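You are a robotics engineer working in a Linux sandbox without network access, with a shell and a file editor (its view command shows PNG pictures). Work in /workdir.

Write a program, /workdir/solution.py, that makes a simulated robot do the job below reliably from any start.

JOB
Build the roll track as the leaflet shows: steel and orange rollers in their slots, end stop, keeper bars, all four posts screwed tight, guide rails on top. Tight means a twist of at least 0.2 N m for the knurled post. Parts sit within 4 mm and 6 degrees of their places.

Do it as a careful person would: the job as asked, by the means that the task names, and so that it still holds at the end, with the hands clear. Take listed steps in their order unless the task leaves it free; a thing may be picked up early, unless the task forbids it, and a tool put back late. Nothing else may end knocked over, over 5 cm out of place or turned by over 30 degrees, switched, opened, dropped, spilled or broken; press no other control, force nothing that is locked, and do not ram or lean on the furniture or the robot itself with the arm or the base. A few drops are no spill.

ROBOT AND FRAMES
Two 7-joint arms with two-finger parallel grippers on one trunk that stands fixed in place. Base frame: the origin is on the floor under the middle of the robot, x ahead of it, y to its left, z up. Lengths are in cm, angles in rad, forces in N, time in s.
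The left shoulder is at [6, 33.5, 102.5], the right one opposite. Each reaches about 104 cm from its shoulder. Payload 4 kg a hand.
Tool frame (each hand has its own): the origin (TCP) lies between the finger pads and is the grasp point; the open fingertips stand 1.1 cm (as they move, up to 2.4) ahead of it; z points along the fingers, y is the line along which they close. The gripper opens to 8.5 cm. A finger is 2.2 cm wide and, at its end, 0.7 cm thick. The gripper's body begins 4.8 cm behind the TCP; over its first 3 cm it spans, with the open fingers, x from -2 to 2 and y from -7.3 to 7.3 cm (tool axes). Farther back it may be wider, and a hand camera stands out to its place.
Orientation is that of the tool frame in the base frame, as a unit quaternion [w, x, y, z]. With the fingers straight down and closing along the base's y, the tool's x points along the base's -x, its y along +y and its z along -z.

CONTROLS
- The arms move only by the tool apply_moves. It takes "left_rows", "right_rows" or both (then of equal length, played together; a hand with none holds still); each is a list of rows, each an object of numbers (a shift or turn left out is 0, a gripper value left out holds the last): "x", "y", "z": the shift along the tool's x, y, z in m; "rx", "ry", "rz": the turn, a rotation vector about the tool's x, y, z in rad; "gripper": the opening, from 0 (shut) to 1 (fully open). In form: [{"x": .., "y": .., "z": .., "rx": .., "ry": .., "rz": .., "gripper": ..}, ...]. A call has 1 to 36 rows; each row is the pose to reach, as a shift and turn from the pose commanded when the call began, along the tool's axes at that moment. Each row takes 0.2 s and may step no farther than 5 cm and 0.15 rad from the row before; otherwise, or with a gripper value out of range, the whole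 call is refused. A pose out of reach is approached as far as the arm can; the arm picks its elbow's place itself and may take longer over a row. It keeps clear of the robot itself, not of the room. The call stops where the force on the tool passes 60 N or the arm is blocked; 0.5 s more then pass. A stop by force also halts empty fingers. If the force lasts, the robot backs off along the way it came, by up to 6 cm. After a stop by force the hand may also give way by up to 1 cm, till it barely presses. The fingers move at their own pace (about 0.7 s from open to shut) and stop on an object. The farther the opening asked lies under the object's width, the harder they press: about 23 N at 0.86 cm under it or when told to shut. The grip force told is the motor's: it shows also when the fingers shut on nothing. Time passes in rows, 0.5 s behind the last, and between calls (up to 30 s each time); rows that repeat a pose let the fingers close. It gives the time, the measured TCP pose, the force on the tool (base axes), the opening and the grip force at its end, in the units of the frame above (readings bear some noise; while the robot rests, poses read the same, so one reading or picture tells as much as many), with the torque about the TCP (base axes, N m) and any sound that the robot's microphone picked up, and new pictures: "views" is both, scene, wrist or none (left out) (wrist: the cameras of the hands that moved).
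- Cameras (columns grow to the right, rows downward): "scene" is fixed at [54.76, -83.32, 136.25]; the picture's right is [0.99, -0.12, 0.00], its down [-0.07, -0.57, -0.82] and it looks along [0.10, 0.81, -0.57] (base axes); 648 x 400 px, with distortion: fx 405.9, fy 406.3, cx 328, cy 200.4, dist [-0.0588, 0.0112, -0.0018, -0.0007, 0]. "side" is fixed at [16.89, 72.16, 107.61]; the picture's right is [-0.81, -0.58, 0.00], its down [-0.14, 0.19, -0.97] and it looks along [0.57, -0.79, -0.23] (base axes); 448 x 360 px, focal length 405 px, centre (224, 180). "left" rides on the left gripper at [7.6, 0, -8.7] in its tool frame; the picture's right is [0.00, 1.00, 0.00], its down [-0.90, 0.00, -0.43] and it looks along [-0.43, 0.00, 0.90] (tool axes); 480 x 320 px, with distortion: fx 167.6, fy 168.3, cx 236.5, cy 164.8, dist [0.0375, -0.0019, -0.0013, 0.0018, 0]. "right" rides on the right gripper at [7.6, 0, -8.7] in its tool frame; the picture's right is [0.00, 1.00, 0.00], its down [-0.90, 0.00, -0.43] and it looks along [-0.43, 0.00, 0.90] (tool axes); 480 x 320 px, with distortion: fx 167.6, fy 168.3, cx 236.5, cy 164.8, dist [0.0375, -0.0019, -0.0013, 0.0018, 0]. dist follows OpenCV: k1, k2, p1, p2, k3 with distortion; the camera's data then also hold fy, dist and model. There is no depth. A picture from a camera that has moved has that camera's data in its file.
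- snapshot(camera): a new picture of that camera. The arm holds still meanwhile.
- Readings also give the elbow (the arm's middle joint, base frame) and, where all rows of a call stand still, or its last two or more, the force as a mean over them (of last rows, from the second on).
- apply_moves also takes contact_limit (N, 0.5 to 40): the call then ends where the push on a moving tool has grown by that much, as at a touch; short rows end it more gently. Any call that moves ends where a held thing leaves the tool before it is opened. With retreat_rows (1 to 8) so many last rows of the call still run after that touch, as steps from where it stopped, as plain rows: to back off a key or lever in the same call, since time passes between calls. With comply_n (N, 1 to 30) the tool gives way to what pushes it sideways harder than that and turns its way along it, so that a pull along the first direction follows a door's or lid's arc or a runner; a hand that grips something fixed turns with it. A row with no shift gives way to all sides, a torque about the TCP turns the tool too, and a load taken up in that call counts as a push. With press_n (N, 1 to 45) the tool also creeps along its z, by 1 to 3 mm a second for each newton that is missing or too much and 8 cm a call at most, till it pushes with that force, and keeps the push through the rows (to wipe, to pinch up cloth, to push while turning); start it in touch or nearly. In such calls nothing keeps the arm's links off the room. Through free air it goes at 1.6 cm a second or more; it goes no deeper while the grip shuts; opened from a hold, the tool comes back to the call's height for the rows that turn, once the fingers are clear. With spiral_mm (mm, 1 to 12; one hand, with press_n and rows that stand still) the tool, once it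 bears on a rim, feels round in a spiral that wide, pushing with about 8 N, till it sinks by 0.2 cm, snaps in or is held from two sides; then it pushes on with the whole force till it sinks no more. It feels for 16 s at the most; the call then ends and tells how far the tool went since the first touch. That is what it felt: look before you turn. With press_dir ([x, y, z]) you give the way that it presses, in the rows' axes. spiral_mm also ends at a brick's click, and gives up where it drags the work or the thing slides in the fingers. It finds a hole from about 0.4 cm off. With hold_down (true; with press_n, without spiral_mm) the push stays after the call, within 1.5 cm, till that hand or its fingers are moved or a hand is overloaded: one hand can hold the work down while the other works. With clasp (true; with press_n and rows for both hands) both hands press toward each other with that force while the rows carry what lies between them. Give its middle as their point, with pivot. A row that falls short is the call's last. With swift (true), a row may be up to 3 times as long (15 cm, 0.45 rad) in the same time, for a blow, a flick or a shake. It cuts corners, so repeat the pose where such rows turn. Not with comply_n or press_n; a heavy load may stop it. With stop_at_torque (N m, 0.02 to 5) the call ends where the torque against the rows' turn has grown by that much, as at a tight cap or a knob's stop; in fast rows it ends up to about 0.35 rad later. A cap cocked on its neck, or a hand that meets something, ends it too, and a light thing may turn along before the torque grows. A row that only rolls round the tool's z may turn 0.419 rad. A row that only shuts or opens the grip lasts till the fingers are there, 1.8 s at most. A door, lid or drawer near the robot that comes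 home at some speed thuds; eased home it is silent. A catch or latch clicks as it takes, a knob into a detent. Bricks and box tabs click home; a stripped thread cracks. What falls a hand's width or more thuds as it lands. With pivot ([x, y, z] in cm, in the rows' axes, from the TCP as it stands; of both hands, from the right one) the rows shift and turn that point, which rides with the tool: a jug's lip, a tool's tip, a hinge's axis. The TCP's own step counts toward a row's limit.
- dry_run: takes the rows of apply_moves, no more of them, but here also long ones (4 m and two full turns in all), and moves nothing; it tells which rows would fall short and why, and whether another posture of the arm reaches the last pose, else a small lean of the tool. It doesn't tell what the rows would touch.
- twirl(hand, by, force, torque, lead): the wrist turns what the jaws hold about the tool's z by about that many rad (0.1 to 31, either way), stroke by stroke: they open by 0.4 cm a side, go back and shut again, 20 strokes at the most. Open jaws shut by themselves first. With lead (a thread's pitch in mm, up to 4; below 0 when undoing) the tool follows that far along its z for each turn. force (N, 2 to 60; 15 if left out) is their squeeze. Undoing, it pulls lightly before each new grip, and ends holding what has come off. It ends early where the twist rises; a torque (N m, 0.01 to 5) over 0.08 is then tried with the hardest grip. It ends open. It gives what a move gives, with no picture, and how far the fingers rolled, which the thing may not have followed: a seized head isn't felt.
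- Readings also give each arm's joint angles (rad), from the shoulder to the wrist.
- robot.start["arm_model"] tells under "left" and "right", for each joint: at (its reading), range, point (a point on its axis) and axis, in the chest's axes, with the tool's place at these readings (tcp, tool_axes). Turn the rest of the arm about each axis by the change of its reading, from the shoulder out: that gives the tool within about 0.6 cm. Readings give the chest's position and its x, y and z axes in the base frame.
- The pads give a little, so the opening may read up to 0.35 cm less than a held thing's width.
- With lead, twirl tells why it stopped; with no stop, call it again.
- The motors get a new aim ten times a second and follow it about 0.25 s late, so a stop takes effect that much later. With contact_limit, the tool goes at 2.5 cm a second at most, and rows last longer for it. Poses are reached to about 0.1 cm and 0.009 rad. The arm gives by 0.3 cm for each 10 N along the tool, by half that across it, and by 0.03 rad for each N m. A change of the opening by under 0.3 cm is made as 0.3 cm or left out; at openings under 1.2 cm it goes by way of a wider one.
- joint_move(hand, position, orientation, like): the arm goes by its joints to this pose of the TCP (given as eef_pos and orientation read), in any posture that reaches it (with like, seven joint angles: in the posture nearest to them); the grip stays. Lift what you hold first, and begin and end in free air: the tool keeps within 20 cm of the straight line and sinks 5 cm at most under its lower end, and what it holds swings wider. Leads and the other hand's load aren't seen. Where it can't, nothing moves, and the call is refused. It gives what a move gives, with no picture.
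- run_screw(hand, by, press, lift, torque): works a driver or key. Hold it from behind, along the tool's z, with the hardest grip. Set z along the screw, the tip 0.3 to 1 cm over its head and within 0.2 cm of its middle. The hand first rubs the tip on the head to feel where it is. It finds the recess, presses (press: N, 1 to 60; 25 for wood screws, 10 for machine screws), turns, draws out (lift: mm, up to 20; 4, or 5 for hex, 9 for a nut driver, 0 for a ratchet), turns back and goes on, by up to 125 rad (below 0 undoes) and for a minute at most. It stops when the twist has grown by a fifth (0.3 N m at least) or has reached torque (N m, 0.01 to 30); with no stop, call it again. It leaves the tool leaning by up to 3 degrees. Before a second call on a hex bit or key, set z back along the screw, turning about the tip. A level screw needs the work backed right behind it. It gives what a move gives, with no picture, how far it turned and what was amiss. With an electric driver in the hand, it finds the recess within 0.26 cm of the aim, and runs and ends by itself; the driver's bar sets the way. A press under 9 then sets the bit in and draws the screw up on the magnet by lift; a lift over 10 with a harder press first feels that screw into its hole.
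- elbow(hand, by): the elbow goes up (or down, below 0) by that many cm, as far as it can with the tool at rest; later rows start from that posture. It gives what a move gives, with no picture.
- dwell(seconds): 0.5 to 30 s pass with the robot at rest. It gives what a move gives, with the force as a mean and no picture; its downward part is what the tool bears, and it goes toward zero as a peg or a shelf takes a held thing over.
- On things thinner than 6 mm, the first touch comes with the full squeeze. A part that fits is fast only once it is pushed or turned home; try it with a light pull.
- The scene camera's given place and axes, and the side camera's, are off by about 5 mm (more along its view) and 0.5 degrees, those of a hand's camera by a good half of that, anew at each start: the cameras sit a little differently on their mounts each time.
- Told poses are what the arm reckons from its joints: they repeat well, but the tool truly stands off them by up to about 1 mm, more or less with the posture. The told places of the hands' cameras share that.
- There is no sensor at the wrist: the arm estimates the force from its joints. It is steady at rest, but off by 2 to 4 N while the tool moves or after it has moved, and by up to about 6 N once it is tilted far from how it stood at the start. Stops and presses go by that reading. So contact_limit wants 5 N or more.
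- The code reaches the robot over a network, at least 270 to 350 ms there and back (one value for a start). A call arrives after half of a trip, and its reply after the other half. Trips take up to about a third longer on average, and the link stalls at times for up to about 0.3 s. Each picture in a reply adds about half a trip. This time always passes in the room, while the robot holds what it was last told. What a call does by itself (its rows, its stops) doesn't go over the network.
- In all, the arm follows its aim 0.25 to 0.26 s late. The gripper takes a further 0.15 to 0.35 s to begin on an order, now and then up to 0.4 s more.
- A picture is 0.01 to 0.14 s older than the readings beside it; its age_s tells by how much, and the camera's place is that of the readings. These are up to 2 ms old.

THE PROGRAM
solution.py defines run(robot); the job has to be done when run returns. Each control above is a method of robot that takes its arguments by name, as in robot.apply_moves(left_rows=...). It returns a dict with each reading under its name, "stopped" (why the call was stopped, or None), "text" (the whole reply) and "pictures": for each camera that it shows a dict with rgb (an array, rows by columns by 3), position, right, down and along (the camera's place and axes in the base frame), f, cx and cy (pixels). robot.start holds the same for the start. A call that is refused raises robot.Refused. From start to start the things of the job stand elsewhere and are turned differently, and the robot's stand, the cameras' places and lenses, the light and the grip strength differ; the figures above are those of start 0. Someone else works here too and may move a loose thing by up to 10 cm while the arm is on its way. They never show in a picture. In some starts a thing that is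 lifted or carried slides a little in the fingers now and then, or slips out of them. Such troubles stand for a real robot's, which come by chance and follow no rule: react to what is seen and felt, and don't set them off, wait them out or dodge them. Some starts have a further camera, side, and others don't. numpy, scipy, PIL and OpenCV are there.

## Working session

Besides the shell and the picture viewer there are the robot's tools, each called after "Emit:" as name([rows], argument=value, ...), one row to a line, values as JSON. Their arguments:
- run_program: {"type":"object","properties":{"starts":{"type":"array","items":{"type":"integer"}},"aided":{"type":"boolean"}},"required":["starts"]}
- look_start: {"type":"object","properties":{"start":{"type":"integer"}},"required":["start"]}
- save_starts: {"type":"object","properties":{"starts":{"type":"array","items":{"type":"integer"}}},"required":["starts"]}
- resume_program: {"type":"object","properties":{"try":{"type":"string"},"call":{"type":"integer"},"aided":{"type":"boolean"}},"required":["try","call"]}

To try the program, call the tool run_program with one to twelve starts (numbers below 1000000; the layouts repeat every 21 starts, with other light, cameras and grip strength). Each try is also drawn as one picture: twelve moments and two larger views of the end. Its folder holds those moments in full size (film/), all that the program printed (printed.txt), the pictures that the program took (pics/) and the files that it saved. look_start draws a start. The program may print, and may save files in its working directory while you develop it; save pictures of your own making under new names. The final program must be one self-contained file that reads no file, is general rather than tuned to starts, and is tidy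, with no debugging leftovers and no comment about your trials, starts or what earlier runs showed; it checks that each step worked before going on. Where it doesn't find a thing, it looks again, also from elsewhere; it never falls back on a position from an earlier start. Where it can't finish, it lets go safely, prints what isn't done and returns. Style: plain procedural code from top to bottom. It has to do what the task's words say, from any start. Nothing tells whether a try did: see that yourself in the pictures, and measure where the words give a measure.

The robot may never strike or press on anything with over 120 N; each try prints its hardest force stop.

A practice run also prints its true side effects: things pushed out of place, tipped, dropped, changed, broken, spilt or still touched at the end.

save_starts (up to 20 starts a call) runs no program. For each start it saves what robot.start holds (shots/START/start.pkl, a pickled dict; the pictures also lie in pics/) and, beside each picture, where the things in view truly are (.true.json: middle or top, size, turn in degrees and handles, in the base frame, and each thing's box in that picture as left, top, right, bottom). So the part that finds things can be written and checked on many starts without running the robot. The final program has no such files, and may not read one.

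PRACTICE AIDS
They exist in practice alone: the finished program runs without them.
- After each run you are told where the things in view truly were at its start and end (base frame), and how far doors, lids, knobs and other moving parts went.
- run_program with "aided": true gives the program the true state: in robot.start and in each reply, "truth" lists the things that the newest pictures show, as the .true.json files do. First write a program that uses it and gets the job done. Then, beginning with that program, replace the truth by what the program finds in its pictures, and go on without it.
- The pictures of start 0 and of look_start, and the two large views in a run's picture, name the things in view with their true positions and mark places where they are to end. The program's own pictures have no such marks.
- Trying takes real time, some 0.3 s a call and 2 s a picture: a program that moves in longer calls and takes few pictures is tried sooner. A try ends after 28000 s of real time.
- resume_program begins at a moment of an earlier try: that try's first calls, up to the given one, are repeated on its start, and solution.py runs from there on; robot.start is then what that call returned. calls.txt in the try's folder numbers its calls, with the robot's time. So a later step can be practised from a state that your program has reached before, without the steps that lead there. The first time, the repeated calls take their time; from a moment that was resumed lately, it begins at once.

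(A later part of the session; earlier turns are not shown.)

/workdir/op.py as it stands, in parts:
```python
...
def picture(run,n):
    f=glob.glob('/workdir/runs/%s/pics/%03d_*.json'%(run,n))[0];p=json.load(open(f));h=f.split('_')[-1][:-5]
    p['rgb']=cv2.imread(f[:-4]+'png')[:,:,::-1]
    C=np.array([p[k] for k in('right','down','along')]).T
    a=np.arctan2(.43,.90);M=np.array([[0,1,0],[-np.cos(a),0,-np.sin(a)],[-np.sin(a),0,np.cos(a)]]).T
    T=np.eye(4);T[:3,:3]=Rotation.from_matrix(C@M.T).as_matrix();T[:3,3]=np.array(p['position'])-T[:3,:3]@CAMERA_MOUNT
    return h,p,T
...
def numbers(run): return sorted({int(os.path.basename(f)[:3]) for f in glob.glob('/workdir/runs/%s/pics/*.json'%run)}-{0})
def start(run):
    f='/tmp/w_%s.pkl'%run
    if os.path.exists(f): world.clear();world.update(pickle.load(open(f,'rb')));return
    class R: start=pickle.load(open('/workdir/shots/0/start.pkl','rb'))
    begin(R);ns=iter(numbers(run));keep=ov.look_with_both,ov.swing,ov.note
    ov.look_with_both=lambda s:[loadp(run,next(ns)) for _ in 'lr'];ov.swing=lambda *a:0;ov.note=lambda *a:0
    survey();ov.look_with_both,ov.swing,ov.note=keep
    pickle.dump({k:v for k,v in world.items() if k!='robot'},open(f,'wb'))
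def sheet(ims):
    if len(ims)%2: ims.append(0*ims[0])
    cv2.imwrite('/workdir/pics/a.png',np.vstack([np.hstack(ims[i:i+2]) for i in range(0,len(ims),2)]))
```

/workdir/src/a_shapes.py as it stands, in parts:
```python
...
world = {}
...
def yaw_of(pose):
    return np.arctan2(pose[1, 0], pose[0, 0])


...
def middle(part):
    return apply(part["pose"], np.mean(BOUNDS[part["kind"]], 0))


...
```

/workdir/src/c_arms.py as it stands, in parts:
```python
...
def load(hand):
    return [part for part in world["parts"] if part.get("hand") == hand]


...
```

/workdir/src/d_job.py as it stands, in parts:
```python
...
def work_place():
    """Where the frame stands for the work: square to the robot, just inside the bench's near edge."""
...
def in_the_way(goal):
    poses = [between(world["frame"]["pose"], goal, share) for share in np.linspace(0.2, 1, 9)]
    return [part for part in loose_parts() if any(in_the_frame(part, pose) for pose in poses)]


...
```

```bash
cd /workdir; cat src/c_arms.py src/e_run.py src/devtail.py; cat op.py
```

```text
# ---------------------------------------------------------------- arms

POSTURE = [0.0, 0.8, -0.4, 1.0, 0.2, 1.35, 1.2]


def read(reply):
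    """Keeps the poses of the tools and of what they hold up to date."""
    world["reply"] = reply
    for hand in SIDE:
        w, x, y, z = reply[hand + "_orientation"]
        world["tool"][hand] = rigid(reply[hand + "_eef_pos"], Rotation.from_quat([x, y, z, w]).as_rotvec())
        for part in load(hand):
            part["pose"] = world["tool"][hand] @ part["grip"]
            if opening(hand) < part["width"] - 0.5:
                let_go(part)
                part["lost"] = True
                raise Setback("the %s slipped out of the fingers" % part["kind"])
    return reply


def call(control, **arguments):
    return read(getattr(world["robot"], control)(**arguments))


def load(hand):
    return [part for part in world["parts"] if part.get("hand") == hand]


def let_go(part):
    part["hand"] = None


def opening(hand):
    return world["reply"][hand + "_width"]


def row(step=np.eye(4), width=None):
    values = dict(zip(("x", "y", "z", "rx", "ry", "rz"), np.r_[step[:3, 3] / 100, turn_of(step)].tolist()))
    return values if width is None else {**values, "gripper": float(np.clip(width / 8.5, 0, 1))}


def set_opening(hand, width):
    call("apply_moves", **{hand + "_rows": [row(width=width)]})
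    return opening(hand)


def look(hand):
    picture = call("apply_moves", **{hand + "_rows": [row()]}, views="wrist")["pictures"][hand]
    return make_view(hand, picture, world["tool"][hand], opening(hand))


def tool_pose(point, yaw, lean, width=8.5):
    """The tool with its fingertips at point; its camera stands out toward yaw, and its wrist leans the other way."""
    return flat(*point, yaw) @ rigid(turn=(0, -lean, 0)) @ rigid(turn=(np.pi, 0, 0)) @ rigid((0, 0, -fingertip(width)))


def twist(hand, pose):
    """How far the pose turns the wrist from the middle of its working range."""
    return wrap(yaw_of(pose) + SIDE[hand] * rad(45))


def in_reach(hand, pose):
    shoulder = np.array(world["reply"]["chest position"]) + (6, 33.5 * SIDE[hand], 0)
    return norm(apply(pose, (0, 0, -31)) - shoulder) < 72.3 and abs(twist(hand, pose)) < rad(105)


def move(goals, width=None, pace=2.5, **options):
    """Eases the hands to their goal poses, at pace cm a row; tells whether they got there without a stop."""
    ways = {hand: inv(world["tool"][hand]) @ goal for hand, goal in goals.items()}
    count = int(np.ceil(max(max(norm(way[:3, 3]) / pace, norm(turn_of(way)) / 0.095, 2) for way in ways.values())))
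    shares = np.arange(count + 1) / count
    shares = shares if "contact_limit" in options else shares ** 2 * (3 - 2 * shares)
    for first in range(0, count, 36):
        rows = {}
        for hand, way in ways.items():
            path = [rigid(way[:3, 3] * share, turn_of(way) * share) for share in shares[first:first + 37]]
            rows[hand + "_rows"] = [row(inv(path[0]) @ pose, width) for pose in path[1:]]
        reply = call("apply_moves", **rows, **options)
        if reply["stopped"] or any("out of reach" in key for key in reply):
            return False
    return True


def lower(hand, goal, limit=8):
    """Goes down gently; tells whether the hand got there. A touch counts when it is felt twice at one height."""
    height = np.inf
    while not move({hand: goal}, pace=0.5, contact_limit=limit):
        height, last = world["tool"][hand][2, 3], height
        if height > last - 0.3:
            return False
    return True


def roll_by(hand, angle, **options):
    """Rolls the tool about its z."""
    steps = np.linspace(0, angle, int(abs(angle) / 0.2) + 2)[1:]
    return call("apply_moves", **{hand + "_rows": [{"rz": float(step)} for step in steps]}, **options)


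def swing(hand, goal):
    """Goes to a pose high over the bench by the joints, into the arm's working posture."""
    x, y, z, w = Rotation.from_matrix(goal[:3, :3]).as_quat().tolist()
    try:
        call("joint_move", hand=hand, position=goal[:3, 3].tolist(), orientation=[w, x, y, z], like=POSTURE)
    except world["robot"].Refused:
        move({hand: goal})


def underside(hand, pose, width=0.0):
    """Height of the lowest point of the hand and its load at this pose."""
    return min([extent(hand_shape(width), pose)[0][2]]
               + [apply(pose @ part["grip"], BODIES[part["kind"]])[:, 2].min() for part in load(hand)])


def above_all(hand, pose, room=2.2):
    """The pose, raised as far as is needed for the hand and its load to pass over everything on the bench."""
    top = bodies(others(*load(hand)))[:, 2].max(initial=BENCH + 6.6)
    return raised(pose, max(0.0, top + room - underside(hand, pose)))


def lift(hand, room=2.2):
    goal = above_all(hand, world["tool"][hand], room)
    if goal[2, 3] > world["tool"][hand][2, 3] + 0.6:
        move({hand: goal}, pace=1.5)


def fly(hand, goal, width=None):
    """Goes to a pose above everything on the bench; by the joints where the straight way fails."""
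    tool = world["tool"][hand]
    turn = twist(hand, goal) - twist(hand, tool)
    if abs(turn) > 2.4:
        move({hand: flat(*tool[:3, 3], turn / 2) @ rigid(-tool[:3, 3]) @ tool})
    if not move({hand: goal}, width):
        lift(hand, 10)
        swing(hand, raised(goal, 8))
        if not move({hand: goal}, width):
            raise Setback("the %s hand did not get to its place" % hand)


def retire(hand):
    """Takes a hand out of the way."""
    rest = tool_pose((48, 42 * SIDE[hand], BENCH + 24), -SIDE[hand] * rad(45), rad(10))
    if norm((rest - world["tool"][hand])[:3, 3]) > 3:
        lift(hand)
        fly(hand, rest)


def travel(hand, goal, width=None):
    """Takes the hand over everything on the bench to goal, or to the place above it."""
    retire("left" if hand == "right" else "right")
    lift(hand)
    fly(hand, above_all(hand, goal), width)




def build():
    """Works through the leaflet, and does again what the last look shows not to be in its place."""
    for _ in range(2 * len(LEAFLET)):
        if open_seats():
            persist(install_next)
        if not open_seats():
            persist(inspect)
        if not open_seats():
            return
    raise RuntimeError("parts do not stay in their places")


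def stand_down():
    """Lays down what the hands still hold, and takes them clear of the bench."""
    for hand, step in product(SIDE, (empty, retire)):
        try:
            step(hand)
        except (Setback, RuntimeError, world["robot"].Refused) as trouble:
            print("While clearing the %s hand: %s" % (hand, trouble))


def run(robot):
    begin(robot)
    try:
        survey()
        build()
        persist(push_frame_back)
        print("The roll track is built.")
    except (Setback, RuntimeError, robot.Refused) as trouble:
        left_to_do = [kind for kind, _ in open_seats()] or ["checking the track and pushing it back"]
        print("Stopped: %s. Not done: %s." % (trouble, ", ".join(left_to_do)))
    stand_down()

# ================= dev only
import pickle, os, sys, time, traceback
LOG = open('log.txt', 'a')
DEV = {'step': 0, 'drops': []}
def note(*a):
    with np.printoptions(suppress=True, linewidth=200):
        print(*a, file=LOG, flush=True)
class Rec:
    def __init__(s, robot, n): s.robot, s.n = robot, n; s.start = robot.start; s.Refused = robot.Refused
    def __getattr__(s, name):
        def f(**kw):
            if 'views' in kw:
                pickle.dump(state(), open('w%04d.pkl' % (s.n + 1), 'wb'))
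            r = getattr(s.robot, name)(**kw); s.n += 1
            hs = [h for h in SIDE if h + '_rows' in kw or kw.get('hand') == h or kw.get('camera') == h]
            opt = {k: v for k, v in kw.items() if 'rows' not in k and k not in ('hand', 'position', 'orientation', 'like', 'press_dir')}
            note(' #%d %.0fs %s' % (s.n, r['clock'], name), opt or '', *['%s n%d %s F%s w%.2f T%s J%.1f,%.1f' % (h[0], len(kw.get(h + '_rows', '')), r[h + '_eef_pos'], r[h + '_ft_force'], r[h + '_width'], r[h + '_ft_torque'][2], r[h + '_joint angles'][2], r[h + '_joint angles'][6]) for h in hs], (r['stopped'] or '')[:40], *[k for k in r if 'reach' in k])
            if name == 'twirl' or 'spiral_mm' in kw or (r['stopped'] and 'as much as was asked' not in r['stopped']) or 'sound' in r['text']:
                note('   TEXT', ' | '.join(l for l in r['text'].split('\n') if not l.startswith(('left_', 'right_', 'chest', 'clock')) and 'joints allow' not in l))
            if 'views' in kw:
                pickle.dump(r, open('r%04d.pkl' % s.n, 'wb'))
            return r
        return f
def state():
    return {k: v for k, v in world.items() if k not in ('robot', 'reply')}
class Halt(Exception): pass
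_persist, _survey, _run, _begin, _insert = persist, survey, run, begin, insert
def persist(step):
    DEV['step'] += 1
    note('== step', DEV['step'], step.__name__, [k for k, _ in open_seats()[:1]], 'after call', world['robot'].n)
    pickle.dump((world['robot'].n, DEV['step'], state()), open('cp%02d.pkl' % DEV['step'], 'wb'))
    if DEV['step'] >= STOP: raise Halt()
    return _persist(step)
def survey():
    if 'home' not in world: _survey()
def begin(robot):
    _begin(robot); n = 0
    if robot.start['clock'] > 0:
        n, first, w = pickle.load(open('/workdir/resume.pkl', 'rb')); world.update(w); DEV['step'] = first - 1
    world['robot'] = Rec(robot, n); read(robot.start)
def insert(part, seat):
    """drop test: lets the part fall on its way to the seat"""
    rng = np.random.default_rng([DEV['step'], SEED, int(abs(world['home'][0, 3]) * 10)])
    chance, s = rng.random(), min(1.0, 1.15 * rng.random())
    if chance < DROPS.get(part['kind'].split()[-1], 0) and DEV['step'] not in DEV['drops']:
        DEV['drops'].append(DEV['step']); hand = part['hand']
        retire('left' if hand == 'right' else 'right')
        lift(hand); a = world['tool'][hand]; b = above_all(hand, tool_for(part, seat_pose(seat, 2)))
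        w = inv(a) @ b
        move({hand: a @ rigid(w[:3, 3] * s, turn_of(w) * s)})
        if DROPS.get('tilt') and 'roller' not in part['kind']:
            move({hand: raised(world['tool'][hand], 3) @ rigid(turn=(0.9 * SIDE[hand] * -1, 0, 0))})
        note('DROP TEST', part['kind'], round(s, 2), middle(part).round(1))
        world['robot'].apply_moves(**{hand + '_rows': [row(width=part['width'] + 1.0)]})
        set_opening(hand, 0)
    return _insert(part, seat)
def run(robot):
    try: _run(robot)
    except Halt: pass
    except Exception:
        note(traceback.format_exc()); print(traceback.format_exc()[-200:])
# offline views from the pictures of a final run
from ov import *
import ov,json,os
def picture(run,n):
    f=glob.glob('/workdir/runs/%s/pics/%03d_*.json'%(run,n))[0];p=json.load(open(f));h=f.split('_')[-1][:-5]
    p['rgb']=cv2.imread(f[:-4]+'png')[:,:,::-1]
    C=np.array([p[k] for k in('right','down','along')]).T
    a=np.arctan2(.43,.90);M=np.array([[0,1,0],[-np.cos(a),0,-np.sin(a)],[-np.sin(a),0,np.cos(a)]]).T
    T=np.eye(4);T[:3,:3]=Rotation.from_matrix(C@M.T).as_matrix();T[:3,3]=np.array(p['position'])-T[:3,:3]@CAMERA_MOUNT
    return h,p,T
def loadp(run,n,width=8.5):
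    h,p,T=picture(run,n);world['tool'][h]=T;return make_view(h,p,T,width)
def numbers(run): return sorted({int(os.path.basename(f)[:3]) for f in glob.glob('/workdir/runs/%s/pics/*.json'%run)}-{0})
def start(run):
    f='/tmp/w_%s.pkl'%run
    if os.path.exists(f): world.clear();world.update(pickle.load(open(f,'rb')));return
    class R: start=pickle.load(open('/workdir/shots/0/start.pkl','rb'))
    begin(R);ns=iter(numbers(run));keep=ov.look_with_both,ov.swing,ov.note
    ov.look_with_both=lambda s:[loadp(run,next(ns)) for _ in 'lr'];ov.swing=lambda *a:0;ov.note=lambda *a:0
    survey();ov.look_with_both,ov.swing,ov.note=keep
    pickle.dump({k:v for k,v in world.items() if k!='robot'},open(f,'wb'))
def sheet(ims):
    if len(ims)%2: ims.append(0*ims[0])
    cv2.imwrite('/workdir/pics/a.png',np.vstack([np.hstack(ims[i:i+2]) for i in range(0,len(ims),2)]))
```

```bash
cd /workdir; sed -n 1,330p src/d_job.py
```

```text
# ---------------------------------------------------------------- looking over the bench

# Where the left hand's fingertips go (x, y, height), with yaw and lean in degrees; the right hand mirrors it.
VIEWPOINTS = [(66, 22, 19, 90, 10), (66, 24, 21, 150, 0), (63, 20, 19, 0, 20), (56, 42, 22, 0, 15),
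              (70, 46, 20, 60, 20), (50, 18, 20, 0, 20), (72, 24, 20, 20, 30)]


def viewpoint(hand, x, y, height, yaw, lean):
    return tool_pose((x, y * SIDE[hand], BENCH + height), -SIDE[hand] * rad(yaw), rad(lean))


def look_with_both(spot):
    for hand in SIDE:
        lift(hand)
    move({hand: viewpoint(hand, *spot) for hand in SIDE})
    return [look(hand) for hand in SIDE]


def lost_parts():
    return [part for part in world["parts"] if part.get("lost")]


def survey():
    """Finds all parts from several sides, and learns how the hand cameras sit on their mounts."""
    for hand in SIDE:
        swing(hand, viewpoint(hand, *VIEWPOINTS[0]))
    views = []
    for count, spot in enumerate(VIEWPOINTS, 1):
        views += look_with_both(spot)
        if count < 4:
            continue
        for kinds, least in ((("frame",) + BARS, 0.7), (SHAPES, 1.1)):
            for part in lost_parts():
                if part["kind"] in kinds:
                    find(part, views, 70, least=least)
            fit(others(), views, (1, 1, 0.005, 1e-4, 1e-4, 0.1), mounts=True, reaches=(4, 4, 2.5, 2.5, 2, 1.5, 1.5))
        note("mounts", [(h, m[:3, 3].round(2), turn_of(m).round(4)) for h, m in world["mount"].items()], len(others()))
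        if not lost_parts():
            world["free"] = bench_map(views, "bench", 0, 0.0) > 0.5
            world["home"] = world["frame"]["pose"]
            return
    raise RuntimeError("the %s was not found" % lost_parts()[0]["kind"])


def recheck(views):
    """Searches for what is lost, and confirms everything else that the views show. Tells whether all is found."""
    frame = world["frame"]
    if frame["lost"] or (in_view(frame, views) and track(frame, views) < SEEN):
        find(frame, views, 20, anyhow=True)
    if frame["lost"]:
        return False
    for radius in (20, 70) if len(views) > 4 else (20,):
        for part in lost_parts():
            find(part, views, radius, anyhow=True)
    for part in others(frame):
        if "seat" in part:
            shown, _ = support([part], views)
            if len(shown) > 30 and shown.mean() < 0.2:
                del part["seat"]
                find(part, views, 20, anyhow=True)
        elif in_view(part, views):
            score = track(part, views)
            if score < 0.5:
                find(part, views, 20, anyhow=True)
                part["lost"] &= score < 0.3
    return not lost_parts()


def look_around(centre):
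    """Looks at a place from three sides, and then over the whole bench for as long as something is missing."""
    hand = "left" if centre[1] > 0 else "right"
    x, y = np.clip(centre[0], 58, 74), min(abs(centre[1]), 44)
    views = []
    for spot in ((x - 8, y - 12, 20, 0, 20), (x - 16, y + 6, 20, 0, 20), (min(x - 2, 62), y + 14, 20, 90, 15)):
        travel(hand, viewpoint(hand, *spot), 8.5)
        views.append(look(hand))
    for spots in (VIEWPOINTS[:3], VIEWPOINTS[3:], ()):
        if recheck(views):
            return
        views += [view for spot in spots for view in look_with_both(spot)]
    raise RuntimeError("the %s was not found" % lost_parts()[0]["kind"])


# ---------------------------------------------------------------- taking and setting down

def holds(point, width, leans, up=(0, 0, 0), yaws=(0, 180), shifts=(0,), turn_over=None, cost=0.0):
    """Ways to hold a part: fingertips at point, the wrist toward the z of the turn up, the pads width apart.

    turn_over is the yaw, lean and roll of the tool at which a part that lay wrongly is let go. Angles in degrees.
    """
    return [{"tool": rigid(point, rad(up)) @ tool_pose((shift, 0, 0), rad(yaw), rad(lean), width), "width": width,
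             "up": rigid(turn=rad(up))[:3, 2], "cost": cost + 0.03 * abs(shift) + 0.002 * lean, "turn over": turn_over}
            for yaw, lean, shift in product(yaws, leans, shifts)]


def bar_holds(height, tips):
    """By the sides. A bar that lies on its side is tipped back."""
    shifts = (0, 2, -2, 4, -4, 6, -6)
    ways = holds((0, 0, tips), 1.6, (10,), shifts=shifts)
    for side in (1, -1):
        ways += holds((0, 0.15 * side, height / 2), height, (5,), (-90 * side, 0, 0), shifts=shifts,
                      turn_over=(0, 5, 50))
    return ways


def stop_holds():
    """From above. A toppled end stop is turned by quarters, and first brought nearer where the wrist needs that."""
    ways = holds((0, 0, 3.0), 2.2, (15, 25, 35, 45))
    for side, (lean, to, cost) in product((1, -1), ((-20, 70, 0.0), (20, 20, 0.4))):
        ways += holds((0, -0.2 * side, 2.5), 5.0, (lean,), (-90 * side, 0, 0), turn_over=(90, to, 0), cost=cost)
        ways += holds((side, 0, 2.5), 2.2, (lean,), (0, 90 * side, 0), turn_over=(90, to, 0), cost=cost)
    return ways


def post_holds():
    """By the knurl. A toppled post is stood up where the wrist can lean over its tip, else it is first turned round."""
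    ways = holds((0, 0, 0.7), 2.6, (0,), yaws=range(0, 360, 15))
    lying = {"point": (0.6, 0, 1.1), "width": 2.6, "up": (0, -90, 0)}
    ways += holds(**lying, leans=(-30, -15), yaws=(0,), turn_over=(90, 58, 0))
    for yaw, lean, to in ((0, 10, (125, 5)), (0, 30, (125, 25)), (180, -10, (-55, -5)), (180, 20, (-55, 25))):
        ways += holds(**lying, leans=(lean,), yaws=(yaw,), turn_over=to + (0,), cost=0.4)
    return ways


HOLDS = {
    "frame": [hold for y in SIDES for hold in holds((1.3, y, 1.5), 1.6, (20, 30, 40))],
    "steel roller": holds((0, 0, -0.7), 3.6, (15, 20, 25, 32), shifts=(0, 1.5, -1.5)),
    "orange roller": holds((0, 0, -0.7), 3.6, (15, 20, 25, 32), shifts=(0, 1.5, -1.5)),
    "end stop": stop_holds(),
    "keeper bar": bar_holds(0.9, 0.4),
    "guide rail": bar_holds(1.2, 0.45),
    "post": post_holds(),
}


def grips(part, hands):
    """The ways to take the part as it lies, each with its cost, hand, tool pose, opening and hold."""
    around = bodies(others(part))
    around = around[norm(around - middle(part), axis=1) < 28]
    plans = []
    for hand, hold, gap in product(hands, HOLDS[part["kind"]], (1.6, 1.0)):
        pose, shape = part["pose"] @ hold["tool"], hand_shape(hold["width"] + gap)
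        upward = part["pose"][2, :3] @ hold["up"]
        if upward > 0.68 and in_reach(hand, raised(pose, 11)) and extent(shape, pose)[0][2] > BENCH + 0.05:
            room = min(clearance(shape, raised(pose, up), around) for up in (0, 2, 4))
            cost = (hold["cost"] + 0.02 * abs(twist(hand, pose)) + 0.01 * (pose[0, 3] - SIDE[hand] * pose[1, 3])
                    - 0.2 * gap - min(room, 0.5) - 2 * min(room, 0) - upward)
            plans.append((cost, hand, pose, hold["width"] + gap, hold))
    return sorted(plans, key=lambda plan: plan[0])


def plan_grip(part, hands):
    plans = grips(part, hands)
    if not plans:
        raise RuntimeError("the %s is out of reach" % part["kind"])
    note("plan", part["kind"], plans[0][1], round(plans[0][0], 2), plans[0][3], plans[0][2][:3, 3].round(2), round(np.degrees(yaw_of(plans[0][2]))), plans[0][4]["turn over"])
    return plans[0][1:]


def grasp(part, hands):
    """Looks at the part from just above, comes down on it and shuts the fingers. Gives the hand and the hold."""
    kind = part["kind"]
    world["busy"] = part
    hand, pose, wide, hold = plan_grip(part, hands)
    travel(hand, pose, wide)
    if track(part, [look(hand)]) < (0.15 if hold["turn over"] else 0.35):
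        raise Setback("the %s is not where it was" % kind)
    hand, pose, wide, hold = plan_grip(part, hands)
    travel(hand, pose, wide)
    if not lower(hand, pose):
        raise Setback("the fingers met something on the way to the %s" % kind)
    aimed = part["pose"]
    gripped = -0.45 < set_opening(hand, 0) - hold["width"] < 0.25
    if gripped and kind != "post" and not hold["turn over"]:
        view = look(hand)
        track(part, [view])
        gripped = go_by_holes(part, view)
    if not gripped or norm((part["pose"] - aimed)[:3, 3]) > 1.0:
        set_opening(hand, max(wide, opening(hand) + 0.6))
        raise Setback("the fingers missed the %s" % kind)
    return hand, hold


def pick(part, hands):
    hand, hold = grasp(part, hands)
    grip = inv(world["tool"][hand]) @ part["pose"]
    part.update(hand=hand, hold=hold, grip=grip, taken=grip, width=opening(hand))
    if not move({hand: raised(world["tool"][hand], 1.0)}, pace=0.4, contact_limit=15):
        release(part, 1.0)
        raise Setback("the %s does not come free" % part["kind"])
    return hand


def measure_grip(part, view):
    """Measures how the part sits in the fingers, where it may have slid or tipped; gives how well it is seen."""
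    tool = world["tool"][part["hand"]]
    pads, taken = tool @ rigid((0, 0, 1.8)), tool @ part["taken"]
    trials = []
    for shift, pitch in product((0, -1, 1), (0, -0.15, 0.15, -0.35, 0.35)):
        part["pose"] = pads @ rigid((shift, 0, 0), (0, pitch, 0)) @ inv(pads) @ taken
        trials.append((fit([part], [view], (0.5, 0.1, 0.5, 0.01, 0.1, 0.01), pads), part["pose"]))
    loose, pose = max(trials, key=lambda trial: trial[0])
    slide = inv(pads) @ pose @ inv(taken) @ pads
    part["pose"] = taken
    firm = fit([part], [view], (0.5, 0.1, 0.03, 0.001, 0.001, 0.01), pads)
    note("grip", part["kind"], round(firm, 2), round(match([part], [view]), 2), (inv(tool) @ part["pose"] - part["taken"])[:3, 3].round(2), "loose", round(loose, 2), slide[:3, 3].round(2), np.degrees(turn_of(slide))[1].round(1))
    if loose > firm + 0.1 and (abs(slide[0, 3]) > 0.4 or slide[2, 3] > 0.55 or abs(turn_of(slide)[1]) > rad(2.5)):
        note("SLID")
        part["pose"] = pose
    shown = go_by_holes(part, view)
    part["grip"] = inv(tool) @ part["pose"]
    return shown * match([part], [view])


def tool_for(part, target):
    """The tool pose that puts the held part at target, whichever way round suits the wrist."""
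    hand = part["hand"]
    turns = rad(np.arange(0, 360, 15 if part["kind"] == "post" else 180))
    wanted = -SIDE[hand] * rad(90 if part["kind"] == "post" else 45)
    poses = [target @ flat(0, 0, 0, turn) @ inv(part["grip"]) for turn in turns]
    return min(poses, key=lambda pose: abs(wrap(yaw_of(pose) - wanted)))


def release(part, by):
    hand = part["hand"]
    let_go(part)
    set_opening(hand, part["width"] + by)


def laying_pose(part, x, y):
    """The tool pose that lays the held part on the bench at this place, the right way up or on its way there."""
    hand = part["hand"]
    if part["hold"]["turn over"]:
        yaw, lean, roll = rad(part["hold"]["turn over"])
        tool = tool_pose((0, 0, 0), -SIDE[hand] * yaw, lean) @ rigid(turn=(-SIDE[hand] * roll, 0, 0))
    else:
        tool = tool_for(part, np.eye(4))
    centre = middle({**part, "pose": tool @ part["grip"]})
    return rigid((x - centre[0], y - centre[1], BENCH - underside(hand, tool, part["width"] + 1.0))) @ tool


def parking_place(part):
    """A free stretch of bench toward the holding hand's end, with room for the part and the hand."""
    hand, kind = part["hand"], part["kind"]
    around = bodies(others(part))[::3]
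    room = cv2.distanceTransform(world["free"].astype(np.uint8), cv2.DIST_L2, 5) / 4
    origin = laying_pose(part, 0, 0)
    places = []
    for x, y in product(np.arange(56, 72, 2.0), SIDE[hand] * np.arange(20, 62, 1.0)):
        tool = rigid((x, y, 0)) @ origin
        cells = np.round((apply(tool @ part["grip"], BODIES[kind])[:, :2] - bench_grid(0)[0, 0, :2]) * 4).astype(int)
        free = room[tuple(np.clip(cells, 0, np.array(room.shape) - 1).T)].min()
        if free > 0.5 and in_reach(hand, raised(tool, 11)):
            gap = min(clearance(SHAPES[kind], tool @ part["grip"], around),
                      3 * clearance(hand_shape(part["width"] + 1.0), tool, around))
            places.append((min(gap, 3.5) + min(free, 2.0 if kind in BARS else 5.0) + 0.02 * abs(y) - 0.01 * x, x, y))
    if not places:
        raise RuntimeError("there is no room to set down the %s" % kind)
    return max(places)[1:]


def set_down(part):
    hand = part["hand"]
    x, y = parking_place(part)
    travel(hand, laying_pose(part, x, y))
    measure_grip(part, look(hand))
    goal = laying_pose(part, x, y)
    lower(hand, goal, 6)
    laid = world["tool"][hand][2, 3] < goal[2, 3] + 0.8 and not part["hold"]["turn over"]
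    release(part, 1.0)
    move({hand: world["tool"][hand] @ rigid((0, 0, -3))}, pace=0.7)
    lift(hand)
    if not laid:
        raise Setback("the %s does not yet lie as it should" % part["kind"])
    part["pose"] = flat(*part["pose"][:2, 3], BENCH - BOUNDS[part["kind"]][0][2], yaw_of(part["pose"]))


def in_the_frame(part, pose):
    """Whether a part lies within the room that the frame takes at this pose."""
    return clearance([box((0, 0, 2), (30.8, 15.8, 8), "blue")], pose, body(part)) < 0.6


def tidy(*spared):
    """Lays every loose part that has toppled or come to lie on the work back on the bench, from the top down."""
    for part in sorted(loose_parts(), key=lambda p: -middle(p)[2]):
        astray = (part["pose"][2, 2] < 0.99 or body(part)[:, 2].min() > BENCH + 1.0
                  or in_the_frame(part, world["frame"]["pose"]))
        if astray and not any(part is p for p in spared):
            pick(part, SIDE)
            set_down(part)


def empty(hand):
    for part in load(hand):
        set_down(part)


def recover():
    """After a setback: empties the hands and finds out how things stand."""
    for hand in SIDE:
        empty(hand)
    if "seat" not in world["busy"]:
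        world["busy"]["lost"] = True
    look_around(middle(world["busy"]))


def persist(step):
    for attempt in range(15):
        try:
            if attempt:
                recover()
            return step()
        except Setback as setback:
            note("SETBACK", setback)
            reason = str(setback)
            print("Setback: %s." % reason)
    raise RuntimeError(reason)


# ---------------------------------------------------------------- moving the frame

def between(start, end, share):
    turn = wrap(yaw_of(end) - yaw_of(start))
    return flat(*(start + share * (end - start))[:3, 3], yaw_of(start) + share * turn)


def work_place():
    """Where the frame stands for the work: square to the robot, just inside the bench's near edge."""
    grid = bench_grid(0)
    lane = world["free"][:, np.abs(grid[0, :, 1]) < 30]
```

```bash
cd /workdir; sed -n 330,610p src/d_job.py
```

```text
    lane = world["free"][:, np.abs(grid[0, :, 1]) < 30]
    edge = grid[np.argmax(lane.mean(1) > 0.5), 0, 0]
    frame = world["frame"]["pose"]
    return flat(edge + 9.8, np.clip(frame[1, 3], -1.5, 1.0), frame[2, 3], np.copysign(np.pi / 2, yaw_of(frame)))


def in_the_way(goal):
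    poses = [between(world["frame"]["pose"], goal, share) for share in np.linspace(0.2, 1, 9)]
    return [part for part in loose_parts() if any(in_the_frame(part, pose) for pose in poses)]


def clear_lane(goal):
    """Sets aside what lies between the frame and its work place."""
    while in_the_way(goal):
        part = min(in_the_way(goal), key=lambda p: (middle(p)[1] > 0, middle(p)[0]))
        pick(part, SIDE)
        set_down(part)
        if not in_the_way(goal):
            inspect()
            tidy()


def draw_frame_near():
    frame, goal = world["frame"], work_place()
    if norm((frame["pose"] - goal)[:2, 3]) < 1.5 and abs(wrap(yaw_of(frame["pose"]) - yaw_of(goal))) < rad(4):
        return
    tidy()
    clear_lane(goal)
    hand, _ = grasp(frame, SIDE)
    start, grip = frame["pose"], inv(world["tool"][hand]) @ frame["pose"]
    move({hand: goal @ inv(grip)}, pace=0.8)
    move({hand: world["tool"][hand]})
    now = world["tool"][hand] @ grip
    place(frame, flat(*now[:2, 3], start[2, 3], yaw_of(now)))
    set_opening(hand, 4.0)
    lift(hand)
    if track(frame, [look(hand)]) < SEEN or norm((frame["pose"] - goal)[:2, 3]) > 1.5:
        raise Setback("the frame did not follow the hand")


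def push_frame_back():
    """Pushes the track back along the way that the frame came, with a shut hand at each end of its near side."""
    frame, home = world["frame"], world["home"]
    world["busy"] = frame
    start = frame["pose"]
    if norm((start - home)[:2, 3]) < 3.5:
        return
    facing = flat(0, 0, 0, np.copysign(np.pi / 2, start[0, 1]))

    def pushers(pose, gap):
        return {hand: pose @ facing @ tool_pose((-9.0 - gap, 11.5 * side, 2.2), -side * rad(10), rad(35), 0)
                for hand, side in SIDE.items()}

    for hand in SIDE:
        lift(hand)
    move({hand: raised(pose, 13) for hand, pose in pushers(start, 1.5).items()}, 0)
    if track(frame, [look(hand) for hand in SIDE]) < SEEN:
        raise Setback("the track is not where it was")
    start = frame["pose"]
    if not move(pushers(start, 1.5), pace=0.5, contact_limit=8):
        raise Setback("the fingers met something beside the track")
    move(pushers(start, 0), pace=0.3)
    goal = between(start, home, 0.92)
    move(pushers(goal, 0), pace=0.3)
    place(frame, goal)
    move(pushers(goal, 3), pace=1.0)
    move({hand: raised(pose, 13) for hand, pose in pushers(goal, 3).items()}, pace=1.5)
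    if track(frame, [look(hand) for hand in SIDE]) < SEEN or norm((frame["pose"] - home)[:2, 3]) > 3.5:
        raise Setback("the track did not slide back")


# ---------------------------------------------------------------- fitting parts to the frame

ACROSS = np.pi / 2
LEAFLET = ([("steel roller", flat(SLOTS[i], 0, 4.0, ACROSS)) for i in (0, 1, 3)]
           + [("orange roller", flat(SLOTS[i], 0, 4.0, ACROSS)) for i in (2, 4)]
           + [("end stop", flat(13.9, 0, 3.0, ACROSS))]
           + [("keeper bar", flat(-1.4, y, 4.5)) for y in SIDES[::-1]]
           + [("post", flat(x, y, 5.4)) for y in SIDES[::-1] for x in STUDS]
           + [("guide rail", flat(-1.4, y, 9.8)) for y in SIDES[::-1]])
# Height over the seat at which a part is lined up, and at which it is let go.
HEIGHTS = {"steel roller": (2.2, 0.0), "orange roller": (2.2, 0.0), "end stop": (2.5, 0.0),
           "keeper bar": (2.7, 1.2), "post": (1.8, 0.3), "guide rail": (2.3, 0.0)}
# A post that has turned less than this is not yet down.
THREAD = 24.0
# The twist of a tight post, and how far the arm's estimate of it may be off, in N m.
TIGHT, TWIST_DOUBT = 0.2, 0.1


def seat_pose(seat, height=0.0):
    return raised(world["frame"]["pose"] @ seat, height)


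def height_over(part, seat):
    return part["pose"][2, 3] - seat_pose(seat)[2, 3]


def sits(part, seat):
    """Whether both ends of the part are at their places, or just above them."""
    ends = np.array([(x, 0, 0) for x in ((0, 0) if part["kind"] == "post" else (-5, 5))])
    local = apply(inv(seat_pose(seat)) @ part["pose"], ends)
    error = local[np.argsort(local[:, 0])] - ends
    note("sits", part["kind"], norm(error[:, :2], axis=1).max().round(2), error[:, 2].round(2))
    upright = "roller" in part["kind"] or part["pose"][2, 2] > 0.98
    return upright and norm(error[:, :2], axis=1).max() < 0.45 and np.abs(error[:, 2]).max() < 0.7


def measure_frame(view):
    frame = world["frame"]
    before = frame["pose"]
    fit(group(frame), [view], (0.3, 0.3, 0.02, 1e-4, 1e-4, 0.02), rigid(before[:3, 3]))
    score = match(group(frame), [view])
    note("frame", round(score, 2), (frame["pose"] - before)[:3, 3].round(2), round(np.degrees(wrap(yaw_of(frame["pose"]) - yaw_of(before))), 2))
    if score < 0.35:
        place(frame, before)
        world["busy"] = frame
        raise Setback("the frame is not where it was")


def line_up(part, seat, height):
    """Holds the part this high over its seat, going by a picture that shows both."""
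    hand = part["hand"]
    for _ in range(4):
        view = look(hand)
        if measure_grip(part, view) < 0.35:
            raise Setback("the %s sits askew in the fingers" % part["kind"])
        measure_frame(view)
        goal = tool_for(part, seat_pose(seat, height))
        far = norm((goal - world["tool"][hand])[:3, 3]) > 0.7
        for _ in range(1 if far else 2):
            error = inv(world["tool"][hand]) @ goal
            if norm(error[:3, 3]) + 8 * norm(turn_of(error)) > 0.09:
                move({hand: goal}, pace=1.0)
        if not far:
            return


def feel_in(hand):
    down = -world["tool"][hand][2, :3]
    call("apply_moves", **{hand + "_rows": [row()] * 3}, press_n=8, spiral_mm=3, press_dir=down.tolist())


def insert(part, seat):
    """Lowers the held part into its seat; where it bears on a rim it feels for the way in."""
    hand = part["hand"]
    hover, end = HEIGHTS[part["kind"]]
    travel(hand, tool_for(part, seat_pose(seat, hover)))
    for _ in range(3):
        line_up(part, seat, hover)
        move({hand: raised(world["tool"][hand], end - height_over(part, seat))}, pace=0.25, contact_limit=6)
        note("lowered", round(height_over(part, seat), 2))
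        if height_over(part, seat) > end + 0.4:
            feel_in(hand)
            note("spiral", round(height_over(part, seat), 2))
        if -0.8 < height_over(part, seat) < end + 0.55:
            return
        move({hand: raised(world["tool"][hand], hover + 0.3 - height_over(part, seat))}, pace=0.5)
    raise Setback("the %s does not go into its seat" % part["kind"])


def tamping_pose(part, seat, hand, share):
    """The shut fingertips on top of the seated part, this share of the way from its middle to an end."""
    length, _, top = BOUNDS[part["kind"]][1]
    point, yaw = apply(seat_pose(seat), (share * length, 0, top + 0.1)), yaw_of(seat_pose(seat))
    return min((tool_pose(point, yaw + flip, rad(10), 0) for flip in (0, np.pi)), key=lambda p: abs(twist(hand, p)))


def press_home(part, seat, hand):
    """Presses on the part with the shut fingertips, which also feels whether it is down."""
    for share in (0, 0.4, -0.4, 0):
        goal = tamping_pose(part, seat, hand, share)
        move({hand: raised(world["tool"][hand], goal[2, 3] + 2.2 - world["tool"][hand][2, 3])}, pace=1.0)
        move({hand: raised(goal, 2.2)}, 0, pace=0.7)
        set_opening(hand, 0)
        move({hand: goal}, pace=0.25, contact_limit=15)
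        note("tamped", round(world["tool"][hand][2, 3] - goal[2, 3], 2))
        if share == 0 and world["tool"][hand][2, 3] < goal[2, 3] + 0.3:
            return
    raise Setback("the %s does not go down" % part["kind"])


def hard_stroke(hand, roll, limit=0.45):
    """Turns a post with the hardest grip, up to the limit or till the fingers slip; gives the twist that was felt."""
    roll_by(hand, SIDE[hand] * (roll - world["reply"][hand + "_joint angles"][6]) - 1.4)
    held = set_opening(hand, 0) > 2.2
    stroke = roll_by(hand, 1.4, stop_at_torque=limit)
    set_opening(hand, 4.0)
    eased = stroke[hand + "_ft_torque"][2] - world["reply"][hand + "_ft_torque"][2]
    return held * (limit if stroke["stopped"] else eased)


def tighten(part, seat, hand):
    """Twirls the post down its thread till the twist rises, and ends with strokes of the hardest grip."""
    roll = world["reply"][hand + "_joint angles"][6]
    knurl = (seat_pose(seat) @ HOLDS["post"][0]["tool"])[2, 3]
    let_go(part)
    turned = rises = 0
    while turned < 2.5 * THREAD and rises < (1 if turned > THREAD else 3):
        reply = call("twirl", hand=hand, by=15.0, lead=1.0, force=30, torque=0.35)
        turned += reply["fingers rolled"]
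        rises += bool(reply["stopped"]) or reply["fingers rolled"] < 13.4
        set_opening(hand, 4.0)
        move({hand: raised(world["tool"][hand], knurl - world["tool"][hand][2, 3])}, pace=0.25, contact_limit=8)
    note("turned", turned, rises)
    felt = 0.0
    for _ in range(4):
        felt = max(felt, hard_stroke(hand, roll))
        if felt >= TIGHT:
            break
    lift(hand)
    if not rises or felt < TIGHT - TWIST_DOUBT:
        raise Setback("the post does not get tight")
    print("Post screwed down, twist %.2f N m." % felt)


def open_seats():
    """The lines of the leaflet that are still to be done."""
    filled = [part["seat"][:3, 3] for part in group(world["frame"])[1:]]
    return [(kind, seat) for kind, seat in LEAFLET if all(norm(seat[:3, 3] - spot) > 1.5 for spot in filled)]


def hands_for(kind, seat):
    """The hands that reach a seat, the nearer one first."""
    tools = [seat_pose(seat, 5) @ hold["tool"] for hold in HOLDS[kind] if hold["cost"] <= HOLDS[kind][0]["cost"]
             and not hold["turn over"]]
    hands = [hand for hand in SIDE if any(in_reach(hand, tool) for tool in tools)]
    return sorted(hands, key=lambda hand: -SIDE[hand] * seat_pose(seat)[1, 3])


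def install_next():
    """Does the next line of the leaflet. A part that is found in the seat is only pressed home or tightened."""
    if len(open_seats()) == len(LEAFLET):
        draw_frame_near()
    kind, seat = open_seats()[0]
    there = [part for part in loose_parts(kind) if norm(middle(part) - seat_pose(seat)[:3, 3]) < 5 and sits(part, seat)]
    tidy(*there)
    hands = hands_for(kind, seat)
    choice = there or [part for part in loose_parts(kind) if grips(part, hands)]
    if not hands or not choice:
        raise RuntimeError("no hand reaches both the %s and its seat" % kind)
    part = max(choice, key=lambda p: middle(p)[1] * SIDE[hands[0]])
    if not there:
        hand = pick(part, hands)
        insert(part, seat)
    elif kind == "post":
        hand, _ = grasp(part, hands)
    else:
        world["busy"], hand = part, hands[0]
        travel(hand, tamping_pose(part, seat, hand, 0))
    if kind == "post":
        tighten(part, seat, hand)
    else:
        if not there:
            release(part, 0.7)
        press_home(part, seat, hand)
        lift(hand)
    part["pose"] = seat_pose(seat)
    view = look(hand)
    measure_frame(view)
    if track(part, [view]) < SEEN or not sits(part, seat):
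        raise Setback("the %s does not sit in its place" % kind)
    part["seat"] = inv(world["frame"]["pose"]) @ part["pose"]


def inspect():
    """Looks the track over from four sides; a part that is not in its place loses its seat."""
    world["busy"] = world["frame"]
    if not recheck(look_with_both(VIEWPOINTS[0]) + look_with_both(VIEWPOINTS[2])):
        raise Setback("the %s is not where it was" % lost_parts()[0]["kind"])


def begin(robot):
    parts = [{"kind": kind, "pose": flat(65, 0, BENCH), "lost": True} for kind in SHAPES for _ in range(COUNTS[kind])]
    world.clear()
    world.update({"robot": robot, "parts": parts, "frame": parts[0], "busy": parts[0], "tool": {}, "bench tone": {},
                  "mount": {hand: np.eye(4) for hand in SIDE}})
    read(robot.start)
```

```bash
cd /workdir; cat runs/023_start109/printed.txt; ls runs/023_start109; ls runs/023_start109/pics | grep png | tr '\n' ' '; ls runs/023_start109/film; tail -40 runs/023_start109/calls.txt | cut -c1-200; cat ov.py
```

```text
Stopped: no hand reaches both the keeper bar and its seat. Not done: keeper bar, post, post, post, post, guide rail, guide rail.
calls.txt
film
film.png
pics
printed.txt
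solution.py
000_left.png 000_right.png 000_scene.png 000_side.png 005_left.png 006_right.png 009_left.png 010_right.png 013_left.png 014_right.png 017_left.png 018_right.png 022_right.png 028_right.png 033_right.png 042_right.png 047_right.png 052_right.png 061_left.png 066_left.png 072_left.png 079_left.png 080_right.png 083_left.png 084_right.png 088_right.png 092_right.png 098_right.png 102_left.png 107_left.png 111_left.png 114_left.png 125_left.png 129_right.png 133_right.png 138_right.png 140_right.png 151_right.png 153_right.png 158_right.png 162_right.png 164_right.png 175_right.png 179_left.png 183_left.png 188_left.png 190_left.png 201_left.png 203_left.png 207_left.png 212_left.png 214_left.png 224_left.png 228_right.png 232_right.png 237_right.png 239_right.png 248_right.png 251_right.png 255_right.png 259_right.png 261_right.png 272_right.png 00_0s.png
01_30s.png
02_64s.png
03_92s.png
04_126s.png
05_150s.png
06_199s.png
07_236s.png
08_296s.png
09_375s.png
10_443s.png
11_541s.png
195 460.8 s apply_moves
196 461.8 s apply_moves
197 463.6 s apply_moves
198 465.8 s apply_moves
199 469.6 s apply_moves
200 470.7 s apply_moves
201 473.1 s apply_moves
202 474.1 s apply_moves
203 476.1 s apply_moves
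204 479.0 s apply_moves
205 480.5 s apply_moves
206 482.3 s apply_moves
207 483.7 s apply_moves
208 484.8 s apply_moves
209 487.4 s apply_moves
210 488.8 s apply_moves
211 489.8 s apply_moves
212 494.9 s apply_moves
213 495.9 s apply_moves
214 497.4 s apply_moves
215 502.4 s apply_moves
216 504.0 s apply_moves
217 505.1 s apply_moves
218 506.9 s apply_moves
219 509.2 s apply_moves
220 514.6 s apply_moves
221 515.6 s apply_moves
222 518.2 s apply_moves
223 519.3 s apply_moves
224 521.5 s apply_moves
225 522.7 s apply_moves
226 524.9 s apply_moves
227 526.3 s apply_moves
228 527.5 s apply_moves
229 529.2 s apply_moves
230 530.2 s apply_moves
231 532.9 s apply_moves
232 534.5 s apply_moves
233 535.5 s apply_moves
234 540.8 s apply_moves
import pickle,sys,glob
exec(''.join(open('/workdir/src/'+f).read() for f in('a_shapes.py','b_vision.py','c_arms.py','d_job.py')))
np.set_printoptions(suppress=True,linewidth=200)
def note(*a): print(*a)
def loadv(run,n,after=False):
    run=glob.glob('/workdir/runs/'+run+'*')[0]
    ws=sorted(glob.glob(run+'/w*.pkl'));f=run+'/w%04d.pkl'%n
    world.clear();world.update(pickle.load(open(f,'rb')))
    if not world['parts']: world.update(pickle.load(open(run+'/cp01.pkl','rb'))[2])
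    r=read(pickle.load(open(run+'/r%04d.pkl'%n,'rb')))
    h=list(r['pictures'])[0];return make_view(h,r['pictures'][h],world['tool'][h],opening(h))
def draw(v,parts=None,k=1.5,crop=None):
    im=cv2.resize(v['image'],None,fx=k,fy=k,interpolation=cv2.INTER_CUBIC)[:,:,::-1].clip(0,255)
    im=(255*(im/255)**.8).astype('u1').copy()
    for p in (world['parts'] if parts is None else parts):
        l=visible_edges(p,v,world['parts'])[0]
        if len(l):
          for q in project(v,apply(p['pose'],l)):
            x,y=int(round((q[0]+.5)*k-.5)),int(round((q[1]+.5)*k-.5));im[y:y+1+(k>2),x:x+1+(k>2)]=(0,0,255)
    return im
def refit(v):
    for p in world['parts']:
        if p.get('hand'): measure_grip(p,v)
    if 'frame' in world: fit([world['frame']],[v],(0.3, 0.3, 0.05, 1e-4, 1e-4, 0.02))
if __name__=='__main__':
    ims=[]
    for a in sys.argv[2:]:
        v=loadv(sys.argv[1],int(a.rstrip('rn')))
        if a.endswith('r'): refit(v)
        im=draw(v,[] if a.endswith('n') else None)[:420];cv2.putText(im,a,(5,20),0,.7,(255,255,0),2);ims.append(im)
    if len(ims)%2: ims.append(0*ims[0])
    cv2.imwrite('/workdir/pics/a.png',np.vstack([np.hstack(ims[i:i+2]) for i in range(0,len(ims),2)]))
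```

```bash
cd /workdir; cat > t_109.py <<'E'
from op import *
run='023_start109'
start(run)
for p in world['parts']: print(p['kind'],middle(p).round(1),round(np.degrees(yaw_of(p['pose']))))
print(work_place()[:3,3], [ (p['kind'],middle(p).round(1)) for p in in_the_way(work_place())])
for n in numbers(run)[:30]:
    h,p,T=picture(run,n);print(n,h,T[:3,3].round(1))
ims=[]
for f in ('00_0s','02_64s','04_126s','11_541s'):
    ims.append(cv2.resize(cv2.imread('runs/%s/film/%s.png'%(run,f)),(648,400)))
sheet(ims)
E
python3 t_109.py; python3 -c "
import json;d=json.load(open('/workdir/shots/4/pics/000_scene.true.json'));print(str(d)[:1500])"
```

```text
frame [71.9 -0.2 77.4] -91
steel roller [ 75.9 -22.1  76.4] 13
steel roller [ 77.4 -29.   76.5] 13
steel roller [74.3 22.1 76.5] 171
orange roller [75.4 29.  76.5] 171
orange roller [76.5 35.9 76.4] 171
end stop [ 87.  -39.7  76.5] 149
keeper bar [ 60.6 -16.3  74.5] 89
keeper bar [ 93.5 -10.8  74.5] 83
guide rail [ 55.7 -14.8  74.6] 90
guide rail [56.6 13.2 74.6] 95
post [57.4 33.2 77. ] 0
post [ 58.2 -32.6  77. ] 0
post [ 63.3 -37.9  77. ] 1
post [62.6 36.8 77. ] 0
[61.05       -0.19892922 74.12420669] [('keeper bar', array([ 60.6, -16.3,  74.5])), ('guide rail', array([ 55.7, -14.8,  74.6])), ('guide rail', array([56.6, 13.2, 74.6]))]
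5 left [65.9 22.1 94. ]
6 right [ 66.  -22.   94.1]
9 left [65.8 23.9 95.9]
10 right [ 66.  -23.9  96. ]
13 left [62.6 19.9 94. ]
14 right [ 62.6 -19.9  93.9]
17 left [55.6 41.9 96.9]
18 right [ 55.8 -41.8  97. ]
22 right [ 55.7 -15.2  85.5]
28 right [ 55.8 -15.1  76.8]
33 right [ 65.8 -60.8  85.7]
42 right [ 60.8 -18.6  85.4]
47 right [ 60.6 -18.5  76.7]
52 right [ 63.8 -54.8  85.4]
61 left [56.5 13.5 85.2]
66 left [56.5 13.5 76.8]
72 left [65.3 60.9 85.5]
79 left [65.9 22.  93.7]
80 right [ 66. -22.  94.]
83 left [62.6 19.9 93.9]
84 right [ 62.8 -19.9  93.9]
88 right [64.8 -2.1 85.5]
92 right [64.9 -2.2 77.8]
98 right [53.9 -2.4 85.4]
102 left [73.7 22.1 85.5]
107 left [73.8 22.1 77.9]
111 left [61.5 11.3 86.1]
114 left [61.3 11.4 81.8]
125 left [61.5 11.4 85.4]
129 right [ 75.4 -22.4  85.4]
{'time_s': 0.0, 'things': [{'name': 'track frame', 'centre': [71.9, -0.2, 77.3], 'size': [30.8, 15.8, 6.6], 'yaw': -91.0, 'tilt': 0, 'foot_top_z': [74.0, 80.6], 'box': [283, 169, 370, 270]}, {'name': 'steel roller', 'centre': [74.5, 22.0, 76.4], 'size': [3.6, 3.6, 15.6], 'yaw': -99.0, 'tilt': 90, 'foot_top_z': [74.4, 78.3], 'box': [267, 263, 326, 294]}, {'name': 'steel roller', 'centre': [77.4, -28.9, 76.4], 'size': [3.6, 3.6, 15.6], 'yaw': -78.0, 'tilt': 90, 'foot_top_z': [74.4, 78.3], 'box': [313, 144, 361, 156]}, {'name': 'rubber brake roller', 'centre': [76.7, 35.8, 76.4], 'size': [3.6, 3.6, 15.6], 'yaw': -99.0, 'tilt': 90, 'foot_top_z': [74.4, 78.3], 'box': [234, 310, 298, 346]}, {'name': 'steel roller', 'centre': [75.9, -22.1, 76.4], 'size': [3.6, 3.6, 15.6], 'yaw': -78.0, 'tilt': 90, 'foot_top_z': [74.4, 78.3], 'box': [312, 157, 361, 170]}, {'name': 'rubber brake roller', 'centre': [75.6, 28.9, 76.4], 'size': [3.6, 3.6, 15.6], 'yaw': -99.0, 'tilt': 90, 'foot_top_z': [74.4, 78.3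], 'box': [252, 285, 313, 319]}, {'name': 'end stop', 'centre': [86.8, -39.6, 76.5], 'size': [2.2, 11.0, 5.0], 'yaw': -121.0, 'tilt': 0, 'foot_top_z': [74.0, 79.0], 'box': [306, 115, 331, 141]}, {'name': 'keeper bar', 'centre': [61.0, 14.5, 74.4], 'size': [25.2, 1.6, 0.9], 'yaw': -90.0, 'tilt': 0, 'foot_top_z': [74.0, 74.9], 'box': [343, 231, 370, 316]}, {'name': 'guide rail', 'centre': [56.7, 13.2, 74.6], 'size': [25.2, 1.6, 1.2], 'yaw': -85.0, 'tilt': 0, 'foot_top_z': [74.0, 75.2], 'box': [366,
```

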